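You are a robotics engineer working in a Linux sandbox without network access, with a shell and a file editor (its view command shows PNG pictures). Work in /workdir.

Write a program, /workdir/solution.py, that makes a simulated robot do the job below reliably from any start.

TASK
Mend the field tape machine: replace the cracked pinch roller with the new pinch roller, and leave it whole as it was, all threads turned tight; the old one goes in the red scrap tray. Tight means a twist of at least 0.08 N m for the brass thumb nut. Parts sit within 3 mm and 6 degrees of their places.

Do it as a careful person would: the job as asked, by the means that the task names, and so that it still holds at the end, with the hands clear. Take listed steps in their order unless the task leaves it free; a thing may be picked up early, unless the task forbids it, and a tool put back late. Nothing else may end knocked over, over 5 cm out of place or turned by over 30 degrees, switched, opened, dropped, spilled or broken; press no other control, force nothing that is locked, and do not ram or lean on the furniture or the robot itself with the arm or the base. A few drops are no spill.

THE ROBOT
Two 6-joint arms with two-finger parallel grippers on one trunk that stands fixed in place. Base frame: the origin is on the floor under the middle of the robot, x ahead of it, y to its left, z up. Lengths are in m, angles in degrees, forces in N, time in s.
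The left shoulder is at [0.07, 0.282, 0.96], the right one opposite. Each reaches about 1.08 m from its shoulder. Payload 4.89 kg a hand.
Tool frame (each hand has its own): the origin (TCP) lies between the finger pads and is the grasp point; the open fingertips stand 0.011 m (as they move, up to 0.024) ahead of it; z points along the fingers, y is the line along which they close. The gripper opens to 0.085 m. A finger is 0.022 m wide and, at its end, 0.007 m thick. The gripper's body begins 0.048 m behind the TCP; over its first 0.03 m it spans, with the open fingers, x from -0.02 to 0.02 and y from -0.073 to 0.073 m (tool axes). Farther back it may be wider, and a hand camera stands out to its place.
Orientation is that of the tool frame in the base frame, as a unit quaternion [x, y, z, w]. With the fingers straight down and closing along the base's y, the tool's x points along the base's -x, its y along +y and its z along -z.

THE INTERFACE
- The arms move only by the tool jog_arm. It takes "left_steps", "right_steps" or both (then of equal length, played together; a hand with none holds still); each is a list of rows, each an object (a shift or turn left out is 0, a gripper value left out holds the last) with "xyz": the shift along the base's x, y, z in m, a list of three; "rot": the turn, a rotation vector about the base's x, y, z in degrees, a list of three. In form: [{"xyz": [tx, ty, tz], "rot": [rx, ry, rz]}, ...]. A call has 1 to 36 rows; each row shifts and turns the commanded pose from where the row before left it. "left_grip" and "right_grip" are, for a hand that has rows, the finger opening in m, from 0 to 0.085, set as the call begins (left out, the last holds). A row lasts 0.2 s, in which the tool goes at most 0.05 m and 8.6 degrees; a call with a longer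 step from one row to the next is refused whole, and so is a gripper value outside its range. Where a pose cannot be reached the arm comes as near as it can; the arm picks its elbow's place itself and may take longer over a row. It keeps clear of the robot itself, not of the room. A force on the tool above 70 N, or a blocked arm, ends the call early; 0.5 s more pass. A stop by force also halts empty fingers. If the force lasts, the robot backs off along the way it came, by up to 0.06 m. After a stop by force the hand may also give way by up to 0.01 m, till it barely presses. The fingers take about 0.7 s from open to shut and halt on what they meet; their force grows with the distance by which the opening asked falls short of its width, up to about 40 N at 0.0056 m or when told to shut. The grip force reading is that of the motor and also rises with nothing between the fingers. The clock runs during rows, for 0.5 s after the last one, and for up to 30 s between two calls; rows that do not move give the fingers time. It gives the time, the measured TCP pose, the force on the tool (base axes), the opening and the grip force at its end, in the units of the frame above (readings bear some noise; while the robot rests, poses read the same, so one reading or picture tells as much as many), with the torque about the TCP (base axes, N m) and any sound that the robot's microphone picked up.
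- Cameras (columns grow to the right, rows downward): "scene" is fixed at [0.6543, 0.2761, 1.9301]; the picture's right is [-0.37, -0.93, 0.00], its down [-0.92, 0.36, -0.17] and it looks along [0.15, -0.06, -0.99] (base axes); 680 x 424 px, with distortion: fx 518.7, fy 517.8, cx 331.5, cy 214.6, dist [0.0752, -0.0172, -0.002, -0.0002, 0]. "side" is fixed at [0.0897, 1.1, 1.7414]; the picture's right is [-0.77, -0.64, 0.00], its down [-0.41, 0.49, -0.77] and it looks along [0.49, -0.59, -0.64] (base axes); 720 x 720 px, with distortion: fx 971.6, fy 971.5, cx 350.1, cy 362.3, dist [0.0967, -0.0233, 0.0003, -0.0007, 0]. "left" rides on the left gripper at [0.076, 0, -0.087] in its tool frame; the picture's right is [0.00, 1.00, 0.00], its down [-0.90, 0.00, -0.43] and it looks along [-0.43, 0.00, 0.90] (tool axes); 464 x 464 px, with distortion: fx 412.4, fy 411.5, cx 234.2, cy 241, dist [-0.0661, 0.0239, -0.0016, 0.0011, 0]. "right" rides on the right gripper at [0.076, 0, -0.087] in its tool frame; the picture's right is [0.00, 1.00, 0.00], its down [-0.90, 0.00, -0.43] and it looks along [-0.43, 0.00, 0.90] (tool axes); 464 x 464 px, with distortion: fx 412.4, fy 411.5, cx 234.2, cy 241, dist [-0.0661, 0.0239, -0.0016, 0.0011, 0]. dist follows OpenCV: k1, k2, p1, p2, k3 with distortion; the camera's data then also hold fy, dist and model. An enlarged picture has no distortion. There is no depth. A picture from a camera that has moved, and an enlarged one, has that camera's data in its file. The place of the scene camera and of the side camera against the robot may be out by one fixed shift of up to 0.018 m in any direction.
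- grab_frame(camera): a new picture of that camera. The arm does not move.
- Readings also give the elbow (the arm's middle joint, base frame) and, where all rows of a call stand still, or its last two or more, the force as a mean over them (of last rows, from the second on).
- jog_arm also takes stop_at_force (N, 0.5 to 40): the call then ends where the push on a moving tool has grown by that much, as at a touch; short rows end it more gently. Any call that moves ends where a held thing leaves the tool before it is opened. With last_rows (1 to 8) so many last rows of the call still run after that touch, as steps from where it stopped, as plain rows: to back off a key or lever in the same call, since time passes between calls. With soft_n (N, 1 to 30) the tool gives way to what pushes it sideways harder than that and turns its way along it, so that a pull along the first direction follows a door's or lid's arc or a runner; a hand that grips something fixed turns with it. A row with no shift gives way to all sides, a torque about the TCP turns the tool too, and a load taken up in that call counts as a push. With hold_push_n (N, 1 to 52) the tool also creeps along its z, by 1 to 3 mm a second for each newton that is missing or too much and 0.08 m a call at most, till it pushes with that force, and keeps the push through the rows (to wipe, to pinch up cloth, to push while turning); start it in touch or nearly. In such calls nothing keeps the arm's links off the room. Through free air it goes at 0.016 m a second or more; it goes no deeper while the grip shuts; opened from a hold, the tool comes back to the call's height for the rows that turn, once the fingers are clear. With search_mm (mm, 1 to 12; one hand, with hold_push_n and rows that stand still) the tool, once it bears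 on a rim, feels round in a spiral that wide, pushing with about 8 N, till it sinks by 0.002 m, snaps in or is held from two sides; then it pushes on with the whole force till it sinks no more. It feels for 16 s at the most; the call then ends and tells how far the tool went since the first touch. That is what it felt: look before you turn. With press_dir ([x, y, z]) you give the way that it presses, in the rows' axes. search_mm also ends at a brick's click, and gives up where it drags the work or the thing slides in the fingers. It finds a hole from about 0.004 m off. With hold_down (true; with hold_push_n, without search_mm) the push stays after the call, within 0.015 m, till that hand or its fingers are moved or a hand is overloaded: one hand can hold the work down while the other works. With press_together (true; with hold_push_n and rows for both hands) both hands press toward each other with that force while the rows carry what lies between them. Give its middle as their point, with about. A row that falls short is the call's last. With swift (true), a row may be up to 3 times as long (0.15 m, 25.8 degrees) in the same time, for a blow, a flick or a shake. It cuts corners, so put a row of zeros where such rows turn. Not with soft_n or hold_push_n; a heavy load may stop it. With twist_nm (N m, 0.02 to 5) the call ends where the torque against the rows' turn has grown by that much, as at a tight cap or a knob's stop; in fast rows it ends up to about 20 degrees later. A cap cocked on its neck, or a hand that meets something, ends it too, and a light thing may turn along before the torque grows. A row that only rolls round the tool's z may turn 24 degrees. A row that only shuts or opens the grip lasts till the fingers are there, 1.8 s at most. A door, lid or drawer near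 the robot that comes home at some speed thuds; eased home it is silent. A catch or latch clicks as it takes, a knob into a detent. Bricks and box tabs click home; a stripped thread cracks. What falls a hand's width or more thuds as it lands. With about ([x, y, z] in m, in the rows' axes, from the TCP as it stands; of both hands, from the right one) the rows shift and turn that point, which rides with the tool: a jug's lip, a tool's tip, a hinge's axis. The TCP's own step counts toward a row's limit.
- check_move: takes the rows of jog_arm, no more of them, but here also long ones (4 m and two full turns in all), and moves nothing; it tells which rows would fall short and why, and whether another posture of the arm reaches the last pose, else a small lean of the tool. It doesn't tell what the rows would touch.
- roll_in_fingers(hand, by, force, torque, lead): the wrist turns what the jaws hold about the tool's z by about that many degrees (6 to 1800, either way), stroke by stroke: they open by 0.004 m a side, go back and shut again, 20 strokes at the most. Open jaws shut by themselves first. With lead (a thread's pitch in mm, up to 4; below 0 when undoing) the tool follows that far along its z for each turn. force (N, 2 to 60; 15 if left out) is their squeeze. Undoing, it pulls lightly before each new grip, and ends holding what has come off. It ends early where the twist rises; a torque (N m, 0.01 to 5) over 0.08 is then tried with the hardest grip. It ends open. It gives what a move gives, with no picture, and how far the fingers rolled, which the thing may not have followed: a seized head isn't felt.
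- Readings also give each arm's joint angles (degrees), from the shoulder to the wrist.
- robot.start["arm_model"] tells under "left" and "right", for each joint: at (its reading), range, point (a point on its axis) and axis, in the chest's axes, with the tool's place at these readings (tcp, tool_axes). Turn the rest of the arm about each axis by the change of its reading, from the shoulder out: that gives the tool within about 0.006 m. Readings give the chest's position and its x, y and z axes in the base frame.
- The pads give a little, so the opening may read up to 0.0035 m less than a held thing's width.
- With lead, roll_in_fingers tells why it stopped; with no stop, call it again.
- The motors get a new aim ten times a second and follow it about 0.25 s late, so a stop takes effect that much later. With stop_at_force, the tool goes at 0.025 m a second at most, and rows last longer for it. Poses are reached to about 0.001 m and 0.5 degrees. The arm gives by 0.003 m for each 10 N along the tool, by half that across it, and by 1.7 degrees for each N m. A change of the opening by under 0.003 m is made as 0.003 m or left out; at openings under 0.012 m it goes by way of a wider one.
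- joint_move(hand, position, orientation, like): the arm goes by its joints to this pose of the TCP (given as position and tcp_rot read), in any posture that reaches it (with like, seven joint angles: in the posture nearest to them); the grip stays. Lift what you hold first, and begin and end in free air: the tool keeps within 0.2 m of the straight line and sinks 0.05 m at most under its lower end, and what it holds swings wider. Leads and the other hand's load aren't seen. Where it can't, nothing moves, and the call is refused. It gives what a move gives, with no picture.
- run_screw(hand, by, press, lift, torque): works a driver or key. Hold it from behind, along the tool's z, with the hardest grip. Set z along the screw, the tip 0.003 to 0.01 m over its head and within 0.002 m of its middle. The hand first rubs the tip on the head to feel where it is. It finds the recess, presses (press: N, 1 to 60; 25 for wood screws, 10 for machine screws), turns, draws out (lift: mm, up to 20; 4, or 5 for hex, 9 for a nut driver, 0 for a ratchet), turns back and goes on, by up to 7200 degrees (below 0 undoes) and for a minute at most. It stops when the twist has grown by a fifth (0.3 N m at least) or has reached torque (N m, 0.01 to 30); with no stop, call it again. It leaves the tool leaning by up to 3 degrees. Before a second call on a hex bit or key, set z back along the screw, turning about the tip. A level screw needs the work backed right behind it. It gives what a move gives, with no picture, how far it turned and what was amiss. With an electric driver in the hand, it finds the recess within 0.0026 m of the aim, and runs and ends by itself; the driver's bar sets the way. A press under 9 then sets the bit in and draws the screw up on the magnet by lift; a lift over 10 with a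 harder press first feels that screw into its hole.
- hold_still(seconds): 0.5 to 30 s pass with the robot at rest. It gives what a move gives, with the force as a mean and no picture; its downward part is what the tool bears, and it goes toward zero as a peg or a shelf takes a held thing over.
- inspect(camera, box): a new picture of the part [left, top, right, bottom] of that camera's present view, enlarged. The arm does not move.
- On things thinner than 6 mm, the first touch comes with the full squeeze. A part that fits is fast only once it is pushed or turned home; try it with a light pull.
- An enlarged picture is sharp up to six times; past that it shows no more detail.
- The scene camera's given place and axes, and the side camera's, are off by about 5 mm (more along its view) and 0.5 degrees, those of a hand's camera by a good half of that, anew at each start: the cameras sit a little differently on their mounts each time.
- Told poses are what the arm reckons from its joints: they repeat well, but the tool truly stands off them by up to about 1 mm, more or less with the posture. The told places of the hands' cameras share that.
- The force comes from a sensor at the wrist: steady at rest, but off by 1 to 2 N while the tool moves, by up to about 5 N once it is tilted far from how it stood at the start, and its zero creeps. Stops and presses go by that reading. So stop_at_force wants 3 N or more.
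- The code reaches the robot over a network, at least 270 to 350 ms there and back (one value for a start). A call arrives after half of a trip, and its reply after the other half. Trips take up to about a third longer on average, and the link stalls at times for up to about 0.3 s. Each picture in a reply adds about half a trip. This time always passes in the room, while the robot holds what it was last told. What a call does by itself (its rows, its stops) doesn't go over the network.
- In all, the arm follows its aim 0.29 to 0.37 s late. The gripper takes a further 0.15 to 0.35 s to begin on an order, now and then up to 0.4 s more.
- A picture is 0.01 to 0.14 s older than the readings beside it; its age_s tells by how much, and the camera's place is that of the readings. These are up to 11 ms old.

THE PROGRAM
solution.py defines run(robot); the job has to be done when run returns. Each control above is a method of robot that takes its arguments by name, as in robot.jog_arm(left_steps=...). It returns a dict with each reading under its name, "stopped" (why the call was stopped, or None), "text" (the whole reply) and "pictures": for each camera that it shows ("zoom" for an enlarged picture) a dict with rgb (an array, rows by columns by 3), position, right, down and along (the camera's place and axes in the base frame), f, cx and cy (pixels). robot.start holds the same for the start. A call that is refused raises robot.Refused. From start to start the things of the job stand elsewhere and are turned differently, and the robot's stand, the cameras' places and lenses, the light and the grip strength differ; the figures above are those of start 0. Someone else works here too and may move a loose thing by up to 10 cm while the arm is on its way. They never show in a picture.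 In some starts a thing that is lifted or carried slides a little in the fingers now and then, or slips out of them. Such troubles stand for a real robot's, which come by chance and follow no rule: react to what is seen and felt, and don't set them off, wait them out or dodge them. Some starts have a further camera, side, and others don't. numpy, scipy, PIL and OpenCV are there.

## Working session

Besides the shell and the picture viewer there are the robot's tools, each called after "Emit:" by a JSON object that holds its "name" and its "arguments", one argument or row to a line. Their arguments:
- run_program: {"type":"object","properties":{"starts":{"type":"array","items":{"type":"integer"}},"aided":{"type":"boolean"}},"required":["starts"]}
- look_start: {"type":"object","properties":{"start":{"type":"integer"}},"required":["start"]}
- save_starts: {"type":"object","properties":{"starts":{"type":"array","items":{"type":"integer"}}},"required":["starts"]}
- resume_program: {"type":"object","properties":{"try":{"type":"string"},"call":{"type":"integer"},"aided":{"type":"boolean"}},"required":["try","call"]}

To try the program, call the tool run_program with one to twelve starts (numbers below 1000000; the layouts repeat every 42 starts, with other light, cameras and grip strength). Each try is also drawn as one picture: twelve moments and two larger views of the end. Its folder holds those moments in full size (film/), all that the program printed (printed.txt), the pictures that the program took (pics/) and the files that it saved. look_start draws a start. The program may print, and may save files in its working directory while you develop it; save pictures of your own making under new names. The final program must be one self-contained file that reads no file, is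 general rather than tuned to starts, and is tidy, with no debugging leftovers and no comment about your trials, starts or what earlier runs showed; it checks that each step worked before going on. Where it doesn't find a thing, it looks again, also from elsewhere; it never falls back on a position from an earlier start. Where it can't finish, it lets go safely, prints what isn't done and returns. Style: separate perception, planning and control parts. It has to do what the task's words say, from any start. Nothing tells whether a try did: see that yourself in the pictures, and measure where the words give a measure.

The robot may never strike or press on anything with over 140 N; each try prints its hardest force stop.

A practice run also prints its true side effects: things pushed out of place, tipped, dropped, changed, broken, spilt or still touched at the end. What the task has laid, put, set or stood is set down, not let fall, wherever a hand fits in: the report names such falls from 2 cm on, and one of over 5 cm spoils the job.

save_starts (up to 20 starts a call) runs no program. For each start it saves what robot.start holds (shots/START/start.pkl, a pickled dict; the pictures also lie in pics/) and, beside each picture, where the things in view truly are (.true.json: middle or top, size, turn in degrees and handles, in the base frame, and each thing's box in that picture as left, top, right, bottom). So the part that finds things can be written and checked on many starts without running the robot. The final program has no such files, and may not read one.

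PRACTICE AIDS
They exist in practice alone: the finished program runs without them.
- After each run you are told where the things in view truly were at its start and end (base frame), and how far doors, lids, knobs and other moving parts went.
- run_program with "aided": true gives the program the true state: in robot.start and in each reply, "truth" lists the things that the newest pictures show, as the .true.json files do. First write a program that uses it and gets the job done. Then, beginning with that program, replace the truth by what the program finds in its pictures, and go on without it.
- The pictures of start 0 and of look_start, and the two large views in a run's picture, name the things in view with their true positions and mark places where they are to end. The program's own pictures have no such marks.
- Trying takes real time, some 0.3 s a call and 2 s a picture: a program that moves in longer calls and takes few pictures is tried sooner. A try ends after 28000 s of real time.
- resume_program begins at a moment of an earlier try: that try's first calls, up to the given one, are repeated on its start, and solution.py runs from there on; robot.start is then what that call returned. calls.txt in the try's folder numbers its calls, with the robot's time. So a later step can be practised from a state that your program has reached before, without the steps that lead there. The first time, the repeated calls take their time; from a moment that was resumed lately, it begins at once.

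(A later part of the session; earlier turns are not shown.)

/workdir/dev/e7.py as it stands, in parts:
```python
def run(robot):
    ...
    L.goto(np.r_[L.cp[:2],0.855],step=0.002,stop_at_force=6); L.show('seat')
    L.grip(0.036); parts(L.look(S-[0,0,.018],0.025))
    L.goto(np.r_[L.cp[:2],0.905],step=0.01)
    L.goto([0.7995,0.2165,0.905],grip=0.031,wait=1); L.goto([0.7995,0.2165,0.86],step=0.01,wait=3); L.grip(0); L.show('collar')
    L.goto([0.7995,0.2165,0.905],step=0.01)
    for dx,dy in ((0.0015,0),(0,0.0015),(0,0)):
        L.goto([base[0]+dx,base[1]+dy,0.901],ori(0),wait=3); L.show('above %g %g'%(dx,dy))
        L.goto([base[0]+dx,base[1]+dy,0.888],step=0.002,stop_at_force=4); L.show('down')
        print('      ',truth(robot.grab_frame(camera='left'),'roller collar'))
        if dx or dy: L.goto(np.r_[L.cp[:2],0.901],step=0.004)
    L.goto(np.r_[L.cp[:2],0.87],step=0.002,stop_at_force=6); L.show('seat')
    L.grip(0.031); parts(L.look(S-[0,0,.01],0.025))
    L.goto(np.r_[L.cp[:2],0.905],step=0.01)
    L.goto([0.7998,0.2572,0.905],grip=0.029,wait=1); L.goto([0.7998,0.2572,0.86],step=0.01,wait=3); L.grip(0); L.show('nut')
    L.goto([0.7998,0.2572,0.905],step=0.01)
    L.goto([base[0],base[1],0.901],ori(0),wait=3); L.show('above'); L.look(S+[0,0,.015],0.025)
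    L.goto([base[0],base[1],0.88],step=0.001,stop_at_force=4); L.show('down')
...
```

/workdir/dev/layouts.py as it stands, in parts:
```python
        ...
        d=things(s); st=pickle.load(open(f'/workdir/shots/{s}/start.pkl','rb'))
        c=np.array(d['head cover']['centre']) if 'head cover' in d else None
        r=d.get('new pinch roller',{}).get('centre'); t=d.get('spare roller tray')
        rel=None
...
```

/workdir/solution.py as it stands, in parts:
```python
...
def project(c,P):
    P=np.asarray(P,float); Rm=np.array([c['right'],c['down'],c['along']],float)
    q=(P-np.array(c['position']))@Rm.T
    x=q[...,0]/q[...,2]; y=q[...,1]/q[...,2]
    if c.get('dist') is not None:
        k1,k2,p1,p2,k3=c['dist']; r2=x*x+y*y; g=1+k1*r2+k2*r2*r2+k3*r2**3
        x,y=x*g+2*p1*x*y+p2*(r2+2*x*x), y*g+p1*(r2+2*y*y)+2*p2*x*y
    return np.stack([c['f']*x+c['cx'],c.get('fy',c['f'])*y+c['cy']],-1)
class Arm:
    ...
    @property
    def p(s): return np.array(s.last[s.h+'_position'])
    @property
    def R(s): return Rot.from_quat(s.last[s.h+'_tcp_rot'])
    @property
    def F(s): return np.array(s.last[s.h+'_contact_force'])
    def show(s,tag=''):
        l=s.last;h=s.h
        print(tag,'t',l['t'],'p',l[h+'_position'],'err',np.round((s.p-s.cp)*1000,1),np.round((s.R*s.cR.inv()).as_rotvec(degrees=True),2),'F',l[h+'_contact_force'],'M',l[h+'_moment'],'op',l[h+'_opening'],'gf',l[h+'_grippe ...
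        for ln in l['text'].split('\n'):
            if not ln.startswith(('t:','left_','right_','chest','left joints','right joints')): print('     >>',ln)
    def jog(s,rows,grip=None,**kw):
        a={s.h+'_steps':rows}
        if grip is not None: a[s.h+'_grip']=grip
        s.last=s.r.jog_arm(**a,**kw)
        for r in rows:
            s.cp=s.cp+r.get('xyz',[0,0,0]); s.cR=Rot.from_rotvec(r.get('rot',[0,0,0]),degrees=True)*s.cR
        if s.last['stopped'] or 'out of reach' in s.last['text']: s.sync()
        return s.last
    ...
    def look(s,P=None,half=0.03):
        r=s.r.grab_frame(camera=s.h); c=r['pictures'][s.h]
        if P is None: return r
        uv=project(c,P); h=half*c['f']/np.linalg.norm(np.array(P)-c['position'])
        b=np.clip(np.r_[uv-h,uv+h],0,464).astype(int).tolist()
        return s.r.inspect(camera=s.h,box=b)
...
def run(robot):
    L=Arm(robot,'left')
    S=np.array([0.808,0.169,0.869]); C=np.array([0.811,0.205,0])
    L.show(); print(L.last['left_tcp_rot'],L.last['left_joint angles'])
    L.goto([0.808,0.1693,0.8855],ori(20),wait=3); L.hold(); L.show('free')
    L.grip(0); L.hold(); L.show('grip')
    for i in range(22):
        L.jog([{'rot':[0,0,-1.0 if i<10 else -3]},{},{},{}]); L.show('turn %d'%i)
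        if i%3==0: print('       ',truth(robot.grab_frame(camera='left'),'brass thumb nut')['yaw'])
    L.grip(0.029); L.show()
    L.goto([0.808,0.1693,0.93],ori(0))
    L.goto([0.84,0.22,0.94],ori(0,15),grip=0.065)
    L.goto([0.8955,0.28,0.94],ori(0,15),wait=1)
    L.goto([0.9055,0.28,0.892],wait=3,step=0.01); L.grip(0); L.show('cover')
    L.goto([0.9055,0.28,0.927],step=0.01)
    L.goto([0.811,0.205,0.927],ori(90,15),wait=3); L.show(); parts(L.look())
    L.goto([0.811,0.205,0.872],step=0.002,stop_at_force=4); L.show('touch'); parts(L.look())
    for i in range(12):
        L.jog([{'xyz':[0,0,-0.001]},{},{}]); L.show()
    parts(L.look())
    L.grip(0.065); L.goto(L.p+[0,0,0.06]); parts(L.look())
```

View /workdir/pics/t.png

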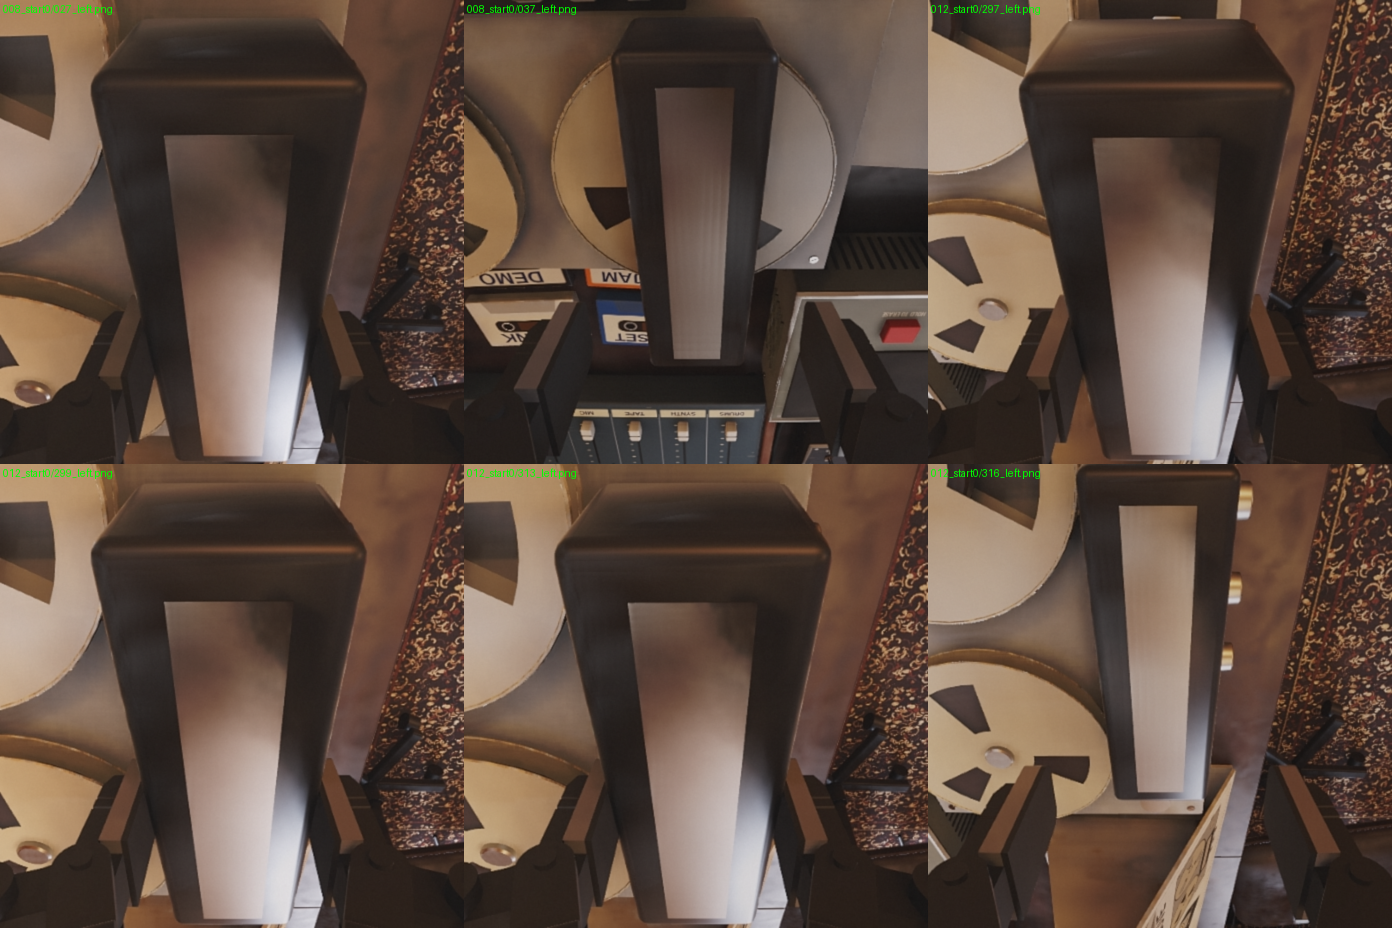

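```bash
cd /workdir; cat > dev/proto.py <<'E'
import numpy as np, pickle
from scipy.spatial.transform import Rotation as Rot
DOWN = Rot.from_quat([0,1,0,0])
def ori(yaw,tilt=0): return Rot.from_euler('ZY',[yaw,-tilt],degrees=True)*DOWN
def angles(R):
    a=(R*DOWN.inv()).as_euler('ZYX',degrees=True); return a[0],-a[1]
def project(c,P):
    P=np.asarray(P,float); Rm=np.array([c['right'],c['down'],c['along']],float)
    q=(P-np.array(c['position']))@Rm.T
    x=q[...,0]/q[...,2]; y=q[...,1]/q[...,2]
    return np.stack([c['f']*x+c['cx'],c.get('fy',c['f'])*y+c['cy']],-1)
def stretch(hand,p,R):
    sg=1 if hand=='left' else -1
    z=R.apply([0,0,1]); w=np.array(p)-0.242*z-[0.06,0.42*sg,0.96]
    rho=np.hypot(w[0],w[1]); a=np.arctan2(w[1],w[0])+sg*np.arcsin(0.1333/rho)
    n=np.array([-np.sin(a),np.cos(a),0]); u=np.cross(z,n); u/=np.linalg.norm(u)
    q=w-0.0997*u; q-=n*(q@n)
    return np.linalg.norm(q)/0.817
LOG=[]
class Arm:
    def __init__(s, robot, hand):
        s.r=robot; s.h=hand; s.last=robot.start; s.sync()
    def sync(s): s.cp=s.p; s.cR=s.R
    @property
    def p(s): return np.array(s.last[s.h+'_position'])
    @property
    def R(s): return Rot.from_quat(s.last[s.h+'_tcp_rot'])
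    @property
    def op(s): return s.last[s.h+'_opening']
    def show(s,tag=''):
        l=s.last;h=s.h
        print(tag,h[0],'t',l['t'],'p',l[h+'_position'],'err',np.round((s.p-s.cp)*1000,1),'F',l[h+'_contact_force'],'M',l[h+'_moment'],'op',l[h+'_opening'],'gf',l[h+'_gripper_force'],'el',l[h+'_joint angles'][3],'stop',l['stopped'])
    def note(s):
        for ln in s.last['text'].split('\n'):
            if ln and not ln.startswith(('t:','left_','right_','chest','left joints','right joints','truth','fingers rolled','strokes')): print('     >>',s.last['t'],ln[:300])
    def jog(s,rows,grip=None,**kw):
        a={s.h+'_steps':rows}
        if grip is not None: a[s.h+'_grip']=grip
        s.last=s.r.jog_arm(**a,**kw); s.note()
        for r in rows:
            s.cp=s.cp+r.get('xyz',[0,0,0]); s.cR=Rot.from_rotvec(r.get('rot',[0,0,0]),degrees=True)*s.cR
        if s.last['stopped'] or 'out of reach' in s.last['text']: s.sync()
        return s.last
    def goto(s,p,yt=None,grip=None,step=0.04,wait=0,**kw):
        a0=np.array(angles(s.cR)); a1=a0 if yt is None else np.array(yt,float)
        d=np.array(p)-s.cp
        n=int(max(1,np.ceil(np.linalg.norm(d)/step),np.ceil(np.linalg.norm(a1-a0)/7.5)))
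        Rs=[s.cR]+[ori(*(a0+(a1-a0)*i/n)) for i in range(1,n+1)]
        rows=[{'xyz':(d/n).tolist(),'rot':(Rs[i+1]*Rs[i].inv()).as_rotvec(degrees=True).tolist()} for i in range(n)]+[{}]*wait
        for i in range(0,len(rows),36):
            if s.jog(rows[i:i+36],grip,**kw)['stopped']: break
    def up(s,z,**kw): s.goto([s.cp[0],s.cp[1],z],**kw)
    def grip(s,g): return s.jog([{}],g)
    def look(s,tag,P=None,half=0.028):
        if P is None: r=s.r.grab_frame(camera=s.h); c=r['pictures'][s.h]
        else:
            st=s.r.start; R0=Rot.from_quat(st[s.h+'_tcp_rot']); c=dict(st['pictures'][s.h]); Q=s.R*R0.inv()
            c['position']=s.p+Q.apply(c['position']-np.array(st[s.h+'_position']))
            for k in('right','down','along'): c[k]=Q.apply(c[k])
            uv=project(c,P); h=half*c['f']/np.linalg.norm(np.array(P)-c['position'])
            uv=np.clip(uv,h,464-h)
            r=s.r.inspect(camera=s.h,box=np.r_[uv-h,uv+h].astype(int).tolist()); c=r['pictures']['zoom']
        s.last=r
        LOG.append(dict(tag=tag,hand=s.h,pic=c,P=P,truth=r['truth'],p=s.p,q=s.R.as_quat(),op=s.op))
        for t in r['truth']: T[t['name']]=t
        return {t['name']:t for t in r['truth']}
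T={}
H={'new pinch roller':(0.014,0.0244,0.011),'cracked pinch roller':(0.014,0.0244,0.011),'roller collar':(0.008,0.0204,0.006),'brass thumb nut':(0.010,0.0185,0.008)}
NEW,OLD,COL,NUT=H
COV='head cover'
def top(n): return np.r_[T[n]['centre'][:2],T[n]['foot_top_z'][1]]
class Bad(Exception): pass
def rel(A,n,tag):
    d=A.look(tag+' '+n,None if n==COV else A.p+A.R.apply([0,0,0.018]))
    if n not in d: print('   NOT SEEN',n); A.show(); raise Bad('lost '+n)
    t=d[n]; v=A.R.inv().apply(np.array(t['centre'])-A.p)
    print('   inhand',tag,n,'t',A.last['t'],np.round(v*1000,1),'tilt',t['tilt'],'yaw',t['yaw'],'op',A.op)
    if A.op<0.01: raise Bad('lost '+n)
    return np.array(t['centre'])-A.p
def plan(hand,pts,maxtilt):
    for tilt in range(0,maxtilt+1,5):
        for yaw in (0,-20,20,-40,40):
            if all(stretch(hand,p,ori(yaw,tilt))<0.982 for p in pts): return yaw,tilt
def pick(A,n,yt):
    h,d,dep=H[n]; z=ori(*yt).apply([0,0,1])
    for i in range(3):
        P=top(n); dep2=dep-0.011*np.sin(np.radians(yt[1]))
        G=P-[0,0,dep2]-0.024*z
        if i==0:
            A.up(max(A.cp[2],0.905)); A.goto(np.r_[(G-0.03*z)[:2],A.cp[2]],yt,grip=d+0.011)
        A.goto(G-0.03*z,wait=3)
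        seen=A.look('pre '+n,P)
        if n not in seen: A.up(A.cp[2]+0.08,wait=2); seen=A.look('wide '+n)
        if np.linalg.norm(top(n)-P)<0.002: break
        print('   MOVED',n,P,top(n),T[n]['tilt'])
    A.goto(G,step=0.01,wait=3,stop_at_force=8); A.show('down '+n)
    A.grip(0); A.show('grip '+n)
def lift(A,n):
    A.up(A.cp[2]+0.025,step=0.005); A.up(max(A.cp[2],0.905),wait=2); return rel(A,n,'lifted')
def put(A,n,xy,zs,yt=None):
    h,d,dep=H[n]
    A.goto(np.r_[xy,A.cp[2]],yt,wait=2); o=rel(A,n,'carried')
    G=np.r_[xy,zs+h/2]-o
    A.goto(G+[0,0,0.005],wait=2); A.goto(G-[0,0,0.004],step=0.001,stop_at_force=3); A.show('touch '+n)
    A.grip(d+0.011); A.goto(A.cp-0.03*A.R.apply([0,0,1]),wait=2); A.look('put '+n,np.r_[xy,zs+h]); print('   put',n,T[n]['centre'],T[n]['tilt'])
    A.up(max(A.cp[2],0.905))
def fit(A,n,S,zs,yt=None):
    h,d,dep=H[n]
    A.goto(np.r_[S,A.cp[2]],yt,wait=2); o=rel(A,n,'carried')
    G=np.r_[S,0.868+h/2]-o
    A.goto(G+[0,0,0.004],wait=3); rel(A,n,'above')
    A.goto(G-[0,0,0.0045],step=0.001,stop_at_force=4); A.show('enter '+n)
    if A.last['stopped'] and A.p[2]>G[2]-0.0025:
        A.jog([{}],hold_push_n=8,search_mm=4); A.sync(); A.show('search')
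    if n==NUT: return
    A.up(zs+h/2-o[2]-0.004,step=0.002,stop_at_force=5); A.show('seat '+n)
    A.grip(d+0.011); A.up(0.905,wait=2); A.look('fitted '+n,np.r_[S,zs+h]); print('   fitted',n,T[n]['centre'],T[n]['tilt'])
def job(robot):
    L=Arm(robot,'left'); Rr=Arm(robot,'right')
    for t in robot.start['truth']: T[t['name']]=t
    M=np.r_[T[COV]['centre'][:2],0]; S=M[:2]+[-0.003,-0.036]
    print('M',M,'new',T.get(NEW))
    L.goto(M+[-0.03,0,1.0],(0,0),wait=3); L.show(); L.look('m0')
    L.goto(M+[-0.03,0,0.99],(-60,0),wait=3); L.show(); L.look('m-60')
    L.goto(M+[-0.03,0,0.99],(60,0),wait=3); L.show(); L.look('m60')
    L.goto(M+[0,0,0.92],(90,15),grip=0.065,wait=2); L.up(0.878,step=0.02,wait=3); L.show(); L.grip(0); rel(L,COV,'grip')
    L.up(0.895,step=0.002); L.up(0.927,step=0.02,wait=2); rel(L,COV,'lifted')
    L.goto(M+[0.095,0.075,0.927],(0,15),wait=2); L.show(); rel(L,COV,'carried')
    L.up(0.88,step=0.002,stop_at_force=4); L.show('touch'); L.grip(0.065); L.goto(L.p+[-0.01,0,0.05],wait=2); L.look('parked'); print(T[COV])
    L.goto(M+[-0.03,-0.01,0.98],(0,0),wait=3); L.look('open')
    for a in (80,-80):
        L.goto(np.r_[S,0.905],(a,0),grip=0.04,wait=3); L.show(); L.look('nut%d'%a,np.r_[S,0.869])
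    pick(L,NUT,(0,0))
    for i in range(5):
        L.last=robot.roll_in_fingers(hand='left',by=-1800,lead=-1.0,force=30); L.sync(); L.show('roll'); L.note()
        if 'come off' in (L.last['stopped'] or ''): break
    L.up(0.905,step=0.005); lift(L,NUT); put(L,NUT,M[:2]+[-0.011,0.052],0.834,(0,0))
    pick(L,COL,(0,0)); lift(L,COL); put(L,COL,M[:2]+[-0.011,0.012],0.834)
    # trays by the right hand
    yt=plan('right',[M+[0.03,-0.33,0.98]],30)
    Rr.goto(M+[0.03,-0.33,0.98],yt,wait=3); Rr.show(); Rr.look('r0')
    Rr.goto(M+[-0.03,-0.30,0.96],(-50,0),wait=3); Rr.show(); Rr.look('r-50')
    Rr.goto(M+[-0.03,-0.30,0.96],(50,0),wait=3); Rr.show(); Rr.look('r50')
    home=lambda: (Rr.up(0.95),Rr.goto([0.6,min(-0.3,M[1]-0.5),1.05],(0,0)))
    lhome=lambda: (L.up(0.95),L.goto(M+[-0.15,0.12,1.08],(0,0)))
    home()
    print('new',T.get(NEW))
    stage=max([M[:2]+[-0.015,-0.225],M[:2]+[-0.015,-0.30]],key=lambda s:min(np.linalg.norm(s-top(NEW)[:2]),0.045))
    yt=plan('left',[np.r_[stage,0.905]],20); print('stage',stage,yt)
    pick(L,OLD,yt); lift(L,OLD); put(L,OLD,stage,0.761)
    L.goto(np.r_[S,0.905],(0,0),wait=3); L.look('bare',np.r_[S,0.86]); lhome()
    yt=plan('right',[np.r_[stage,0.905],M+[0.04,-0.415,0.905]],30)
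    pick(Rr,OLD,yt); lift(Rr,OLD); put(Rr,OLD,M[:2]+[0.04,-0.415],0.759)
    yt=plan('left',[np.r_[top(NEW)[:2],0.905]],15)
    if yt is None:
        yt=plan('right',[np.r_[top(NEW)[:2],0.88]],35); print('relay',yt)
        pick(Rr,NEW,yt); lift(Rr,NEW); put(Rr,NEW,M[:2]+[-0.015,-0.225],0.761)
        yt=plan('left',[np.r_[top(NEW)[:2],0.905]],15)
    home(); L.goto(np.r_[S,0.95])
    pick(L,NEW,yt); lift(L,NEW); fit(L,NEW,S,0.837)
    pick(L,COL,(0,0)); lift(L,COL); fit(L,COL,S,0.851)
    pick(L,NUT,(0,0)); lift(L,NUT); fit(L,NUT,S,0.859)
    for i in range(5):
        L.last=robot.roll_in_fingers(hand='left',by=1800,lead=1.0,force=30,torque=0.15); L.sync(); L.show('roll'); L.note()
        if L.last['stopped']: break
    L.up(0.905,wait=2); L.look('tight',np.r_[S,0.869]); print(T[NUT])
    L.up(0.94); L.goto(M+[0.085,0.075,0.94],(0,15),grip=0.065,wait=3); L.look('parked2'); print(T[COV])
    c=np.array(T[COV]['centre']); L.goto(np.r_[c[:2],0.892],wait=3,step=0.01); L.grip(0); rel(L,COV,'grip')
    L.up(0.927,step=0.01); L.goto(M+[0,0,0.927],(90,15),wait=3); o=rel(L,COV,'carried')
    L.goto(np.r_[M[:2]-o[:2],0.927],wait=2); L.up(0.872,step=0.002,stop_at_force=4); L.show('touch')
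    for i in range(22):
        L.jog([{'xyz':[0,0,-0.001]},{}])
        if 'snap' in L.last['text']: break
    L.show('snap'); rel(L,COV,'home'); print(T[COV])
    L.grip(0.065); L.up(0.95); L.goto(M+[-0.03,0,1.0],(0,0),wait=3); L.look('end')
def run(robot):
    try: job(robot)
    except Bad as e:
        print('BAD',e); robot.hold_still(seconds=2)
        print(robot.grab_frame(camera='scene')['truth'])
    finally: pickle.dump(LOG,open('log.pkl','wb'))
E
cp dev/proto.py solution.py; python3 -c "
import solution as s,numpy as np
for z in (0.8,0.9,0.95):
  for r in (0.893,0.906,0.92): print(z,r,s.stretch('left',[0.06+r,0.42,z],s.ori(0)))
print(s.stretch('left',[0.861,0.105,0.927],s.ori(90,15)),s.stretch('left',[0.956,0.18,0.94],s.ori(0,15)),s.stretch('left',[0.858,0.069,0.905],s.ori(0,0)),s.stretch('left',[0.831,0.105,1.0],s.ori(0,0)))
print(s.ori(30,15).apply([0,0,1]),s.angles(s.ori(30,15)))"
```

```text
0.8 0.893 0.9639845723556913
0.8 0.906 0.979988094963454
0.8 0.92 0.9972200757924179
0.9 0.893 0.9842852581024651
0.9 0.906 0.9999639392738875
0.9 0.92 1.0168574595986828
0.95 0.893 0.9999146045177555
0.95 0.906 1.0153519719083695
0.95 0.92 1.0319936240847374
0.9835239705842186 0.958997454610494 0.9601544880731997 0.9492267425614709
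[ 0.22414387  0.12940952 -0.96592583] (np.float64(29.999999999999996), np.float64(14.999999999999996))
```

Emit:
{"name": "run_program", "arguments": {
  "starts": [1,2,3,21],
  "aided": true
}}

```text
start 1: the program crashed; ended at 4 s after 2 calls; force stops 0; side effects: none; picture: runs/013_start1/film.png
truly, at the start (base frame, m): new pinch roller middle [0.763, -0.11, 0.768], turned -128.0 degrees; head cover middle [0.761, 0.205, 0.853], turned -90.0 degrees; red scrap tray top [0.815, -0.21, 0.759], turned -90.0 degrees; red scrap tray middle [0.815, -0.21, 0.767], turned -90.0 degrees; spare roller tray middle [0.803, -0.062, 0.761], turned -89.0 degrees; tape machine leaflet middle [0.817, 0.602, 0.888], turned -91.0 degrees; field tape machine middle [0.819, 0.205, 0.811], turned -90.0 degrees
truly, at the end (base frame, m): new pinch roller middle [0.763, -0.11, 0.768], turned -128.0 degrees; head cover middle [0.761, 0.205, 0.853], turned -90.0 degrees; red scrap tray top [0.815, -0.21, 0.759], turned -90.0 degrees; field tape machine middle [0.819, 0.205, 0.811], turned -90.0 degrees; cassette middle [0.97, 0.24, 0.761], turned -94.0 degrees; cassette middle [0.97, 0.125, 0.761], turned -86.0 degrees; block battery middle [0.96, 0.028, 0.779], turned -85.0 degrees; spare roller tray middle [0.803, -0.062, 0.761], turned -89.0 degrees; tape eraser erase button middle [0.978, 0.42, 0.83], slid to -0.0 (shut 0.0, open 0.004); block battery middle [1.005, 0.028, 0.779], turned -86.0 degrees; cassette middle [1.05, 0.24, 0.761], turned -93.0 degrees; cassette middle [1.05, 0.125, 0.761], turned -86.0 degrees; red scrap tray middle [0.815, -0.21, 0.767], turned -90.0 degrees; tape eraser middle [1.03, 0.42, 0.791], turned -90.0 degrees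; block battery middle [1.05, 0.028, 0.779], turned -87.0 degrees; battery tester test button middle [0.974, -0.081, 0.79], slid to -0.0 (shut 0.0, open 0.004)
truly, parts that move: tape eraser erase button slides from 0 (shut) to 4 (open) mm: -0 at the start, -0 to -0 on the way, -0 at the end; battery tester test button slides from 0 (shut) to 4 (open) mm: -0 at the start, -0 to -0 on the way, -0 at the end
M [0.761 0.205 0.   ] new {'name': 'new pinch roller', 'centre': [0.763, -0.11, 0.768], 'size': [0.025, 0.024, 0.014], 'yaw': -128.0, 'tilt': 0, 'foot_top_z': [0.761, 0.775]}
 l t 2.9 p [0.7309, 0.2055, 1.0] err [-0.1  0.5 -0. ] F [-0.6, 0.0, -0.4] M [-0.01, -0.08, 0.01] op 0.0851 gf 0.1 el 73.4 stop None
Traceback (most recent call last):
  File "solution.py", line 177, in run
    try: job(robot)
         ~~~^^^^^^^
  File "solution.py", line 123, in job
    L.goto(M+[-0.03,0,1.0],(0,0),wait=3); L.show(); L.look('m0')
                                                    ~~~~~~^^^^^^
  File "solution.py", line 64, in look
    LOG.append(dict(tag=tag,hand=s.h,pic=c,P=P,truth=r['truth'],p=s.p,q=s.R.as_quat(),op=s.op))
                                                                  ^^^
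  File "solution.py", line 25, in p
    def p(s): return np.array(s.last[s.h+'_position'])
                              ~~~~~~^^^^^^^^^^^^^^^^^
KeyError: 'left_position'

start 2: the program crashed; ended at 3 s after 2 calls; force stops 0; side effects: none; picture: runs/013_start2/film.png
truly, at the start (base frame, m): new pinch roller middle [0.938, -0.069, 0.768], turned -70.0 degrees; head cover middle [0.861, 0.255, 0.853], turned -90.0 degrees; red scrap tray top [0.915, -0.16, 0.759], turned -90.0 degrees; field tape machine middle [0.919, 0.255, 0.811], turned -90.0 degrees; tape machine leaflet middle [0.903, 0.65, 0.888], turned -88.0 degrees
truly, at the end (base frame, m): new pinch roller middle [0.938, -0.069, 0.768], turned -70.0 degrees; head cover middle [0.861, 0.255, 0.853], turned -90.0 degrees; red scrap tray top [0.915, -0.16, 0.759], turned -90.0 degrees; field tape machine middle [0.919, 0.255, 0.811], turned -90.0 degrees; cassette middle [1.07, 0.29, 0.761], turned -94.0 degrees; cassette middle [1.07, 0.175, 0.761], turned -86.0 degrees; block battery middle [1.06, 0.078, 0.779], turned -85.0 degrees; tape eraser erase button middle [1.078, 0.47, 0.83], slid to -0.0 (shut 0.0, open 0.004); spare roller tray middle [0.915, -0.015, 0.761], turned -92.0 degrees; block battery middle [1.105, 0.078, 0.779], turned -86.0 degrees; cassette middle [1.15, 0.29, 0.761], turned -93.0 degrees; cassette middle [1.15, 0.175, 0.761], turned -86.0 degrees; tape eraser middle [1.13, 0.47, 0.791], turned -90.0 degrees; block battery middle [1.15, 0.078, 0.779], turned -87.0 degrees; battery tester test button middle [1.074, -0.031, 0.79], slid to -0.0 (shut 0.0, open 0.004); tape machine leaflet middle [0.903, 0.65, 0.888], turned -88.0 degrees
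truly, parts that move: tape eraser erase button slides from 0 (shut) to 4 (open) mm: -0 at the start, -0 to -0 on the way, -0 at the end; battery tester test button slides from 0 (shut) to 4 (open) mm: -0 at the start, -0 to -0 on the way, -0 at the end
M [0.861 0.255 0.   ] new {'name': 'new pinch roller', 'centre': [0.938, -0.069, 0.768], 'size': [0.025, 0.024, 0.014], 'yaw': -70.0, 'tilt': 0, 'foot_top_z': [0.761, 0.775]}
 l t 2.6 p [0.8303, 0.2549, 0.9998] err [-0.7 -0.1 -0.2] F [0.1, 0.0, 0.0] M [-0.01, -0.01, 0.0] op 0.0853 gf 0.1 el 52.5 stop None
Traceback (most recent call last):
  File "solution.py", line 177, in run
    try: job(robot)
         ~~~^^^^^^^
  File "solution.py", line 123, in job
    L.goto(M+[-0.03,0,1.0],(0,0),wait=3); L.show(); L.look('m0')
                                                    ~~~~~~^^^^^^
  File "solution.py", line 64, in look
    LOG.append(dict(tag=tag,hand=s.h,pic=c,P=P,truth=r['truth'],p=s.p,q=s.R.as_quat(),op=s.op))
                                                                  ^^^
  File "solution.py", line 25, in p
    def p(s): return np.array(s.last[s.h+'_position'])
                              ~~~~~~^^^^^^^^^^^^^^^^^
KeyError: 'left_position'

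start 3: the program crashed; ended at 4 s after 2 calls; force stops 0; side effects: none; picture: runs/013_start3/film.png
truly, at the start (base frame, m): new pinch roller middle [0.857, -0.046, 0.768], turned 155.0 degrees; head cover middle [0.811, 0.255, 0.853], turned -90.0 degrees; red scrap tray top [0.865, -0.16, 0.759], turned -90.0 degrees
truly, at the end (base frame, m): new pinch roller middle [0.857, -0.046, 0.768], turned 155.0 degrees; head cover middle [0.811, 0.255, 0.853], turned -90.0 degrees; red scrap tray top [0.865, -0.16, 0.759], turned -90.0 degrees; field tape machine middle [0.869, 0.255, 0.811], turned -90.0 degrees; cassette middle [1.02, 0.29, 0.761], turned -94.0 degrees; cassette middle [1.02, 0.175, 0.761], turned -86.0 degrees; spare roller tray middle [0.862, -0.005, 0.761], turned -93.0 degrees; block battery middle [1.01, 0.078, 0.779], turned -85.0 degrees; block battery middle [1.055, 0.078, 0.779], turned -86.0 degrees; cassette middle [1.1, 0.29, 0.761], turned -93.0 degrees; cassette middle [1.1, 0.175, 0.761], turned -86.0 degrees; tape eraser middle [1.08, 0.47, 0.791], turned -90.0 degrees; block battery middle [1.1, 0.078, 0.779], turned -87.0 degrees; battery tester test button middle [1.024, -0.031, 0.79], slid to -0.0 (shut 0.0, open 0.004); battery tester middle [1.05, -0.005, 0.778], turned -90.0 degrees; tape machine leaflet middle [0.87, 0.662, 0.888], turned -89.0 degrees
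truly, parts that move: battery tester test button slides from 0 (shut) to 4 (open) mm: -0 at the start, -0 to -0 on the way, -0 at the end
M [0.811 0.255 0.   ] new {'name': 'new pinch roller', 'centre': [0.857, -0.046, 0.768], 'size': [0.025, 0.024, 0.014], 'yaw': 155.0, 'tilt': 0, 'foot_top_z': [0.761, 0.775]}
 l t 3.2 p [0.7815, 0.2548, 0.9995] err [ 0.5 -0.2 -0.5] F [-0.1, 0.1, -0.1] M [-0.02, -0.01, 0.0] op 0.0853 gf 0.0 el 65.3 stop None
Traceback (most recent call last):
  File "solution.py", line 177, in run
    try: job(robot)
         ~~~^^^^^^^
  File "solution.py", line 123, in job
    L.goto(M+[-0.03,0,1.0],(0,0),wait=3); L.show(); L.look('m0')
                                                    ~~~~~~^^^^^^
  File "solution.py", line 64, in look
    LOG.append(dict(tag=tag,hand=s.h,pic=c,P=P,truth=r['truth'],p=s.p,q=s.R.as_quat(),op=s.op))
                                                                  ^^^
  File "solution.py", line 25, in p
    def p(s): return np.array(s.last[s.h+'_position'])
                              ~~~~~~^^^^^^^^^^^^^^^^^
KeyError: 'left_position'

start 21: the program crashed; ended at 4 s after 2 calls; force stops 0; side effects: none; picture: runs/013_start21/film.png
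truly, at the start (base frame, m): new pinch roller middle [0.873, -0.218, 0.768], turned 42.0 degrees; head cover middle [0.861, 0.105, 0.853], turned -90.0 degrees; red scrap tray top [0.915, -0.31, 0.759], turned -90.0 degrees
truly, at the end (base frame, m): new pinch roller middle [0.873, -0.218, 0.768], turned 42.0 degrees; head cover middle [0.861, 0.105, 0.853], turned -90.0 degrees; red scrap tray top [0.915, -0.31, 0.759], turned -90.0 degrees; field tape machine middle [0.919, 0.105, 0.811], turned -90.0 degrees; cassette middle [1.07, 0.14, 0.761], turned -94.0 degrees; cassette middle [1.07, 0.025, 0.761], turned -86.0 degrees; block battery middle [1.06, -0.072, 0.779], turned -85.0 degrees; tape eraser erase button middle [1.078, 0.32, 0.83], slid to -0.0 (shut 0.0, open 0.004); spare roller tray middle [0.906, -0.17, 0.761], turned -87.0 degrees; block battery middle [1.105, -0.072, 0.779], turned -86.0 degrees; cassette middle [1.15, 0.14, 0.761], turned -93.0 degrees; cassette middle [1.15, 0.025, 0.761], turned -86.0 degrees; tape eraser middle [1.13, 0.32, 0.791], turned -90.0 degrees; block battery middle [1.15, -0.072, 0.779], turned -87.0 degrees; battery tester test button middle [1.074, -0.181, 0.79], slid to -0.0 (shut 0.0, open 0.004); battery tester middle [1.1, -0.155, 0.778], turned -90.0 degrees
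truly, parts that move: tape eraser erase button slides from 0 (shut) to 4 (open) mm: -0 at the start, -0 to -0 on the way, -0 at the end; battery tester test button slides from 0 (shut) to 4 (open) mm: -0 at the start, -0 to -0 on the way, -0 at the end
M [0.861 0.105 0.   ] new {'name': 'new pinch roller', 'centre': [0.873, -0.218, 0.768], 'size': [0.025, 0.024, 0.014], 'yaw': 42.0, 'tilt': 0, 'foot_top_z': [0.761, 0.775]}
 l t 3.1 p [0.8304, 0.1049, 0.9995] err [-0.6 -0.1 -0.5] F [-0.4, 0.6, -0.3] M [-0.09, -0.05, 0.0] op 0.0851 gf 0.0 el 37.1 stop None
Traceback (most recent call last):
  File "solution.py", line 177, in run
    try: job(robot)
         ~~~^^^^^^^
  File "solution.py", line 123, in job
    L.goto(M+[-0.03,0,1.0],(0,0),wait=3); L.show(); L.look('m0')
                                                    ~~~~~~^^^^^^
  File "solution.py", line 64, in look
    LOG.append(dict(tag=tag,hand=s.h,pic=c,P=P,truth=r['truth'],p=s.p,q=s.R.as_quat(),op=s.op))
                                                                  ^^^
  File "solution.py", line 25, in p
    def p(s): return np.array(s.last[s.h+'_position'])
                              ~~~~~~^^^^^^^^^^^^^^^^^
KeyError: 'left_position'
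```

```bash
cd /workdir; sed -i 's/^        s.last=r$//' dev/proto.py; sed -i "s/^LOG=\[\]/LOG=[]\nimport builtins\n_f=open('log.txt','w')\ndef print(*a):\n    builtins.print(*a,file=_f,flush=True)\n    if a and str(a[0]).strip().startswith(('BAD','MOVED','NOT')): builtins.print(*a)/" dev/proto.py; cp dev/proto.py solution.py; rm -rf runs/013*
```

```text
(no output)
```

Emit:
{"name": "run_program", "arguments": {
  "starts": [1,2],
  "aided": true
}}

```text
start 1: the program ran to its end; ended at 426 s after 126 calls; force stops 0; side effects: none; picture: runs/014_start1/film.png
truly, at the start (base frame, m): new pinch roller middle [0.763, -0.11, 0.768], turned -128.0 degrees; head cover middle [0.761, 0.205, 0.853], turned -90.0 degrees; red scrap tray top [0.815, -0.21, 0.759], turned -90.0 degrees; red scrap tray middle [0.815, -0.21, 0.767], turned -90.0 degrees; spare roller tray middle [0.803, -0.062, 0.761], turned -89.0 degrees; tape machine leaflet middle [0.817, 0.602, 0.888], turned -91.0 degrees; field tape machine middle [0.819, 0.205, 0.811], turned -90.0 degrees
truly, at the end (base frame, m): new pinch roller middle [0.758, -0.019, 0.773], turned 170.0 degrees; roller collar middle [0.75, 0.218, 0.838], turned -90.0 degrees; brass thumb nut middle [0.751, 0.257, 0.839], turned -87.0 degrees; head cover middle [0.856, 0.279, 0.866], turned 180.0 degrees; cracked pinch roller middle [0.801, -0.21, 0.766], turned -90.0 degrees; red scrap tray top [0.815, -0.21, 0.759], turned -90.0 degrees; field tape machine middle [0.819, 0.205, 0.811], turned -90.0 degrees; spare roller tray middle [0.803, -0.062, 0.761], turned -90.0 degrees; block battery middle [0.96, 0.028, 0.779], turned -85.0 degrees; cassette middle [0.97, 0.125, 0.761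], turned -86.0 degrees; block battery middle [1.005, 0.028, 0.779], turned -86.0 degrees; battery tester test button middle [0.974, -0.081, 0.79], slid to -0.0 (shut 0.0, open 0.004); cassette middle [0.97, 0.24, 0.761], turned -94.0 degrees; battery tester middle [1.0, -0.055, 0.778], turned -90.0 degrees; block battery middle [1.05, 0.028, 0.779], turned -87.0 degrees; cassette middle [1.05, 0.125, 0.761], turned -86.0 degrees
truly, parts that move: tape eraser erase button slides from 0 (shut) to 4 (open) mm: -0 at the start, -0 to -0 on the way, -0 at the end; battery tester test button slides from 0 (shut) to 4 (open) mm: -0 at the start, -0 to -0 on the way, -0 at the end; mixer tape fader slides from 0 (shut) to 75 (open) mm: -0 at the start, -0 to -0 on the way, -0 at the end; mixer synth fader slides from 0 (shut) to 75 (open) mm: -0 at the start, -0 to -0 on the way, -0 at the end; mixer drums fader slides from 0 (shut) to 75 (open) mm: -0 at the start, -0 to -0 on the way, -0 at the end; lead tester test button slides from 0 (shut) to 4 (open) mm: -0 at the start, -0 to -0 on the way, -0 at the end
BAD lost new pinch roller

start 2: the program ran to its end; ended at 725 s after 217 calls; force stops 0; side effects: none; picture: runs/014_start2/film.png
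truly, at the start (base frame, m): new pinch roller middle [0.938, -0.069, 0.768], turned -70.0 degrees; head cover middle [0.861, 0.255, 0.853], turned -90.0 degrees; red scrap tray top [0.915, -0.16, 0.759], turned -90.0 degrees; field tape machine middle [0.919, 0.255, 0.811], turned -90.0 degrees; tape machine leaflet middle [0.903, 0.65, 0.888], turned -88.0 degrees
truly, at the end (base frame, m): new pinch roller middle [0.858, 0.219, 0.844], turned -72.0 degrees; roller collar middle [0.858, 0.219, 0.855], turned -90.0 degrees; brass thumb nut middle [0.858, 0.219, 0.864], turned -90.0 degrees; head cover middle [0.861, 0.255, 0.853], turned -90.0 degrees; cracked pinch roller middle [0.9, -0.16, 0.766], turned -91.0 degrees; red scrap tray top [0.915, -0.16, 0.759], turned -90.0 degrees; field tape machine middle [0.919, 0.255, 0.811], turned -90.0 degrees; cassette middle [1.07, 0.29, 0.761], turned -94.0 degrees; cassette middle [1.07, 0.175, 0.761], turned -86.0 degrees; block battery middle [1.06, 0.078, 0.779], turned -85.0 degrees; spare roller tray middle [0.914, -0.011, 0.761], turned -91.0 degrees; tape eraser erase button middle [1.078, 0.47, 0.83], slid to -0.0 (shut 0.0, open 0.004); block battery middle [1.105, 0.078, 0.779], turned -86.0 degrees; cassette middle [1.15, 0.29, 0.761], turned -93.0 degrees; cassette middle [1.15, 0.175, 0.761], turned -86.0 degrees; plectrum middle [0.854, -0.429, 0.76], turned -142.0 degrees
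truly, parts that move: tape eraser erase button slides from 0 (shut) to 4 (open) mm: -0 at the start, -0 to -0 on the way, -0 at the end; battery tester test button slides from 0 (shut) to 4 (open) mm: -0 at the start, -0 to -0 on the way, -0 at the end; mixer synth fader slides from 0 (shut) to 75 (open) mm: -0 at the start, -0 to -0 on the way, -0 at the end; mixer drums fader slides from 0 (shut) to 75 (open) mm: -0 at the start, -0 to -0 on the way, -0 at the end; mixer tape fader slides from 0 (shut) to 75 (open) mm: -0 at the start, -0 to -0 on the way, -0 at the end; lead tester test button slides from 0 (shut) to 4 (open) mm: -0 at the start, -0 to -0 on the way, -0 at the end
```

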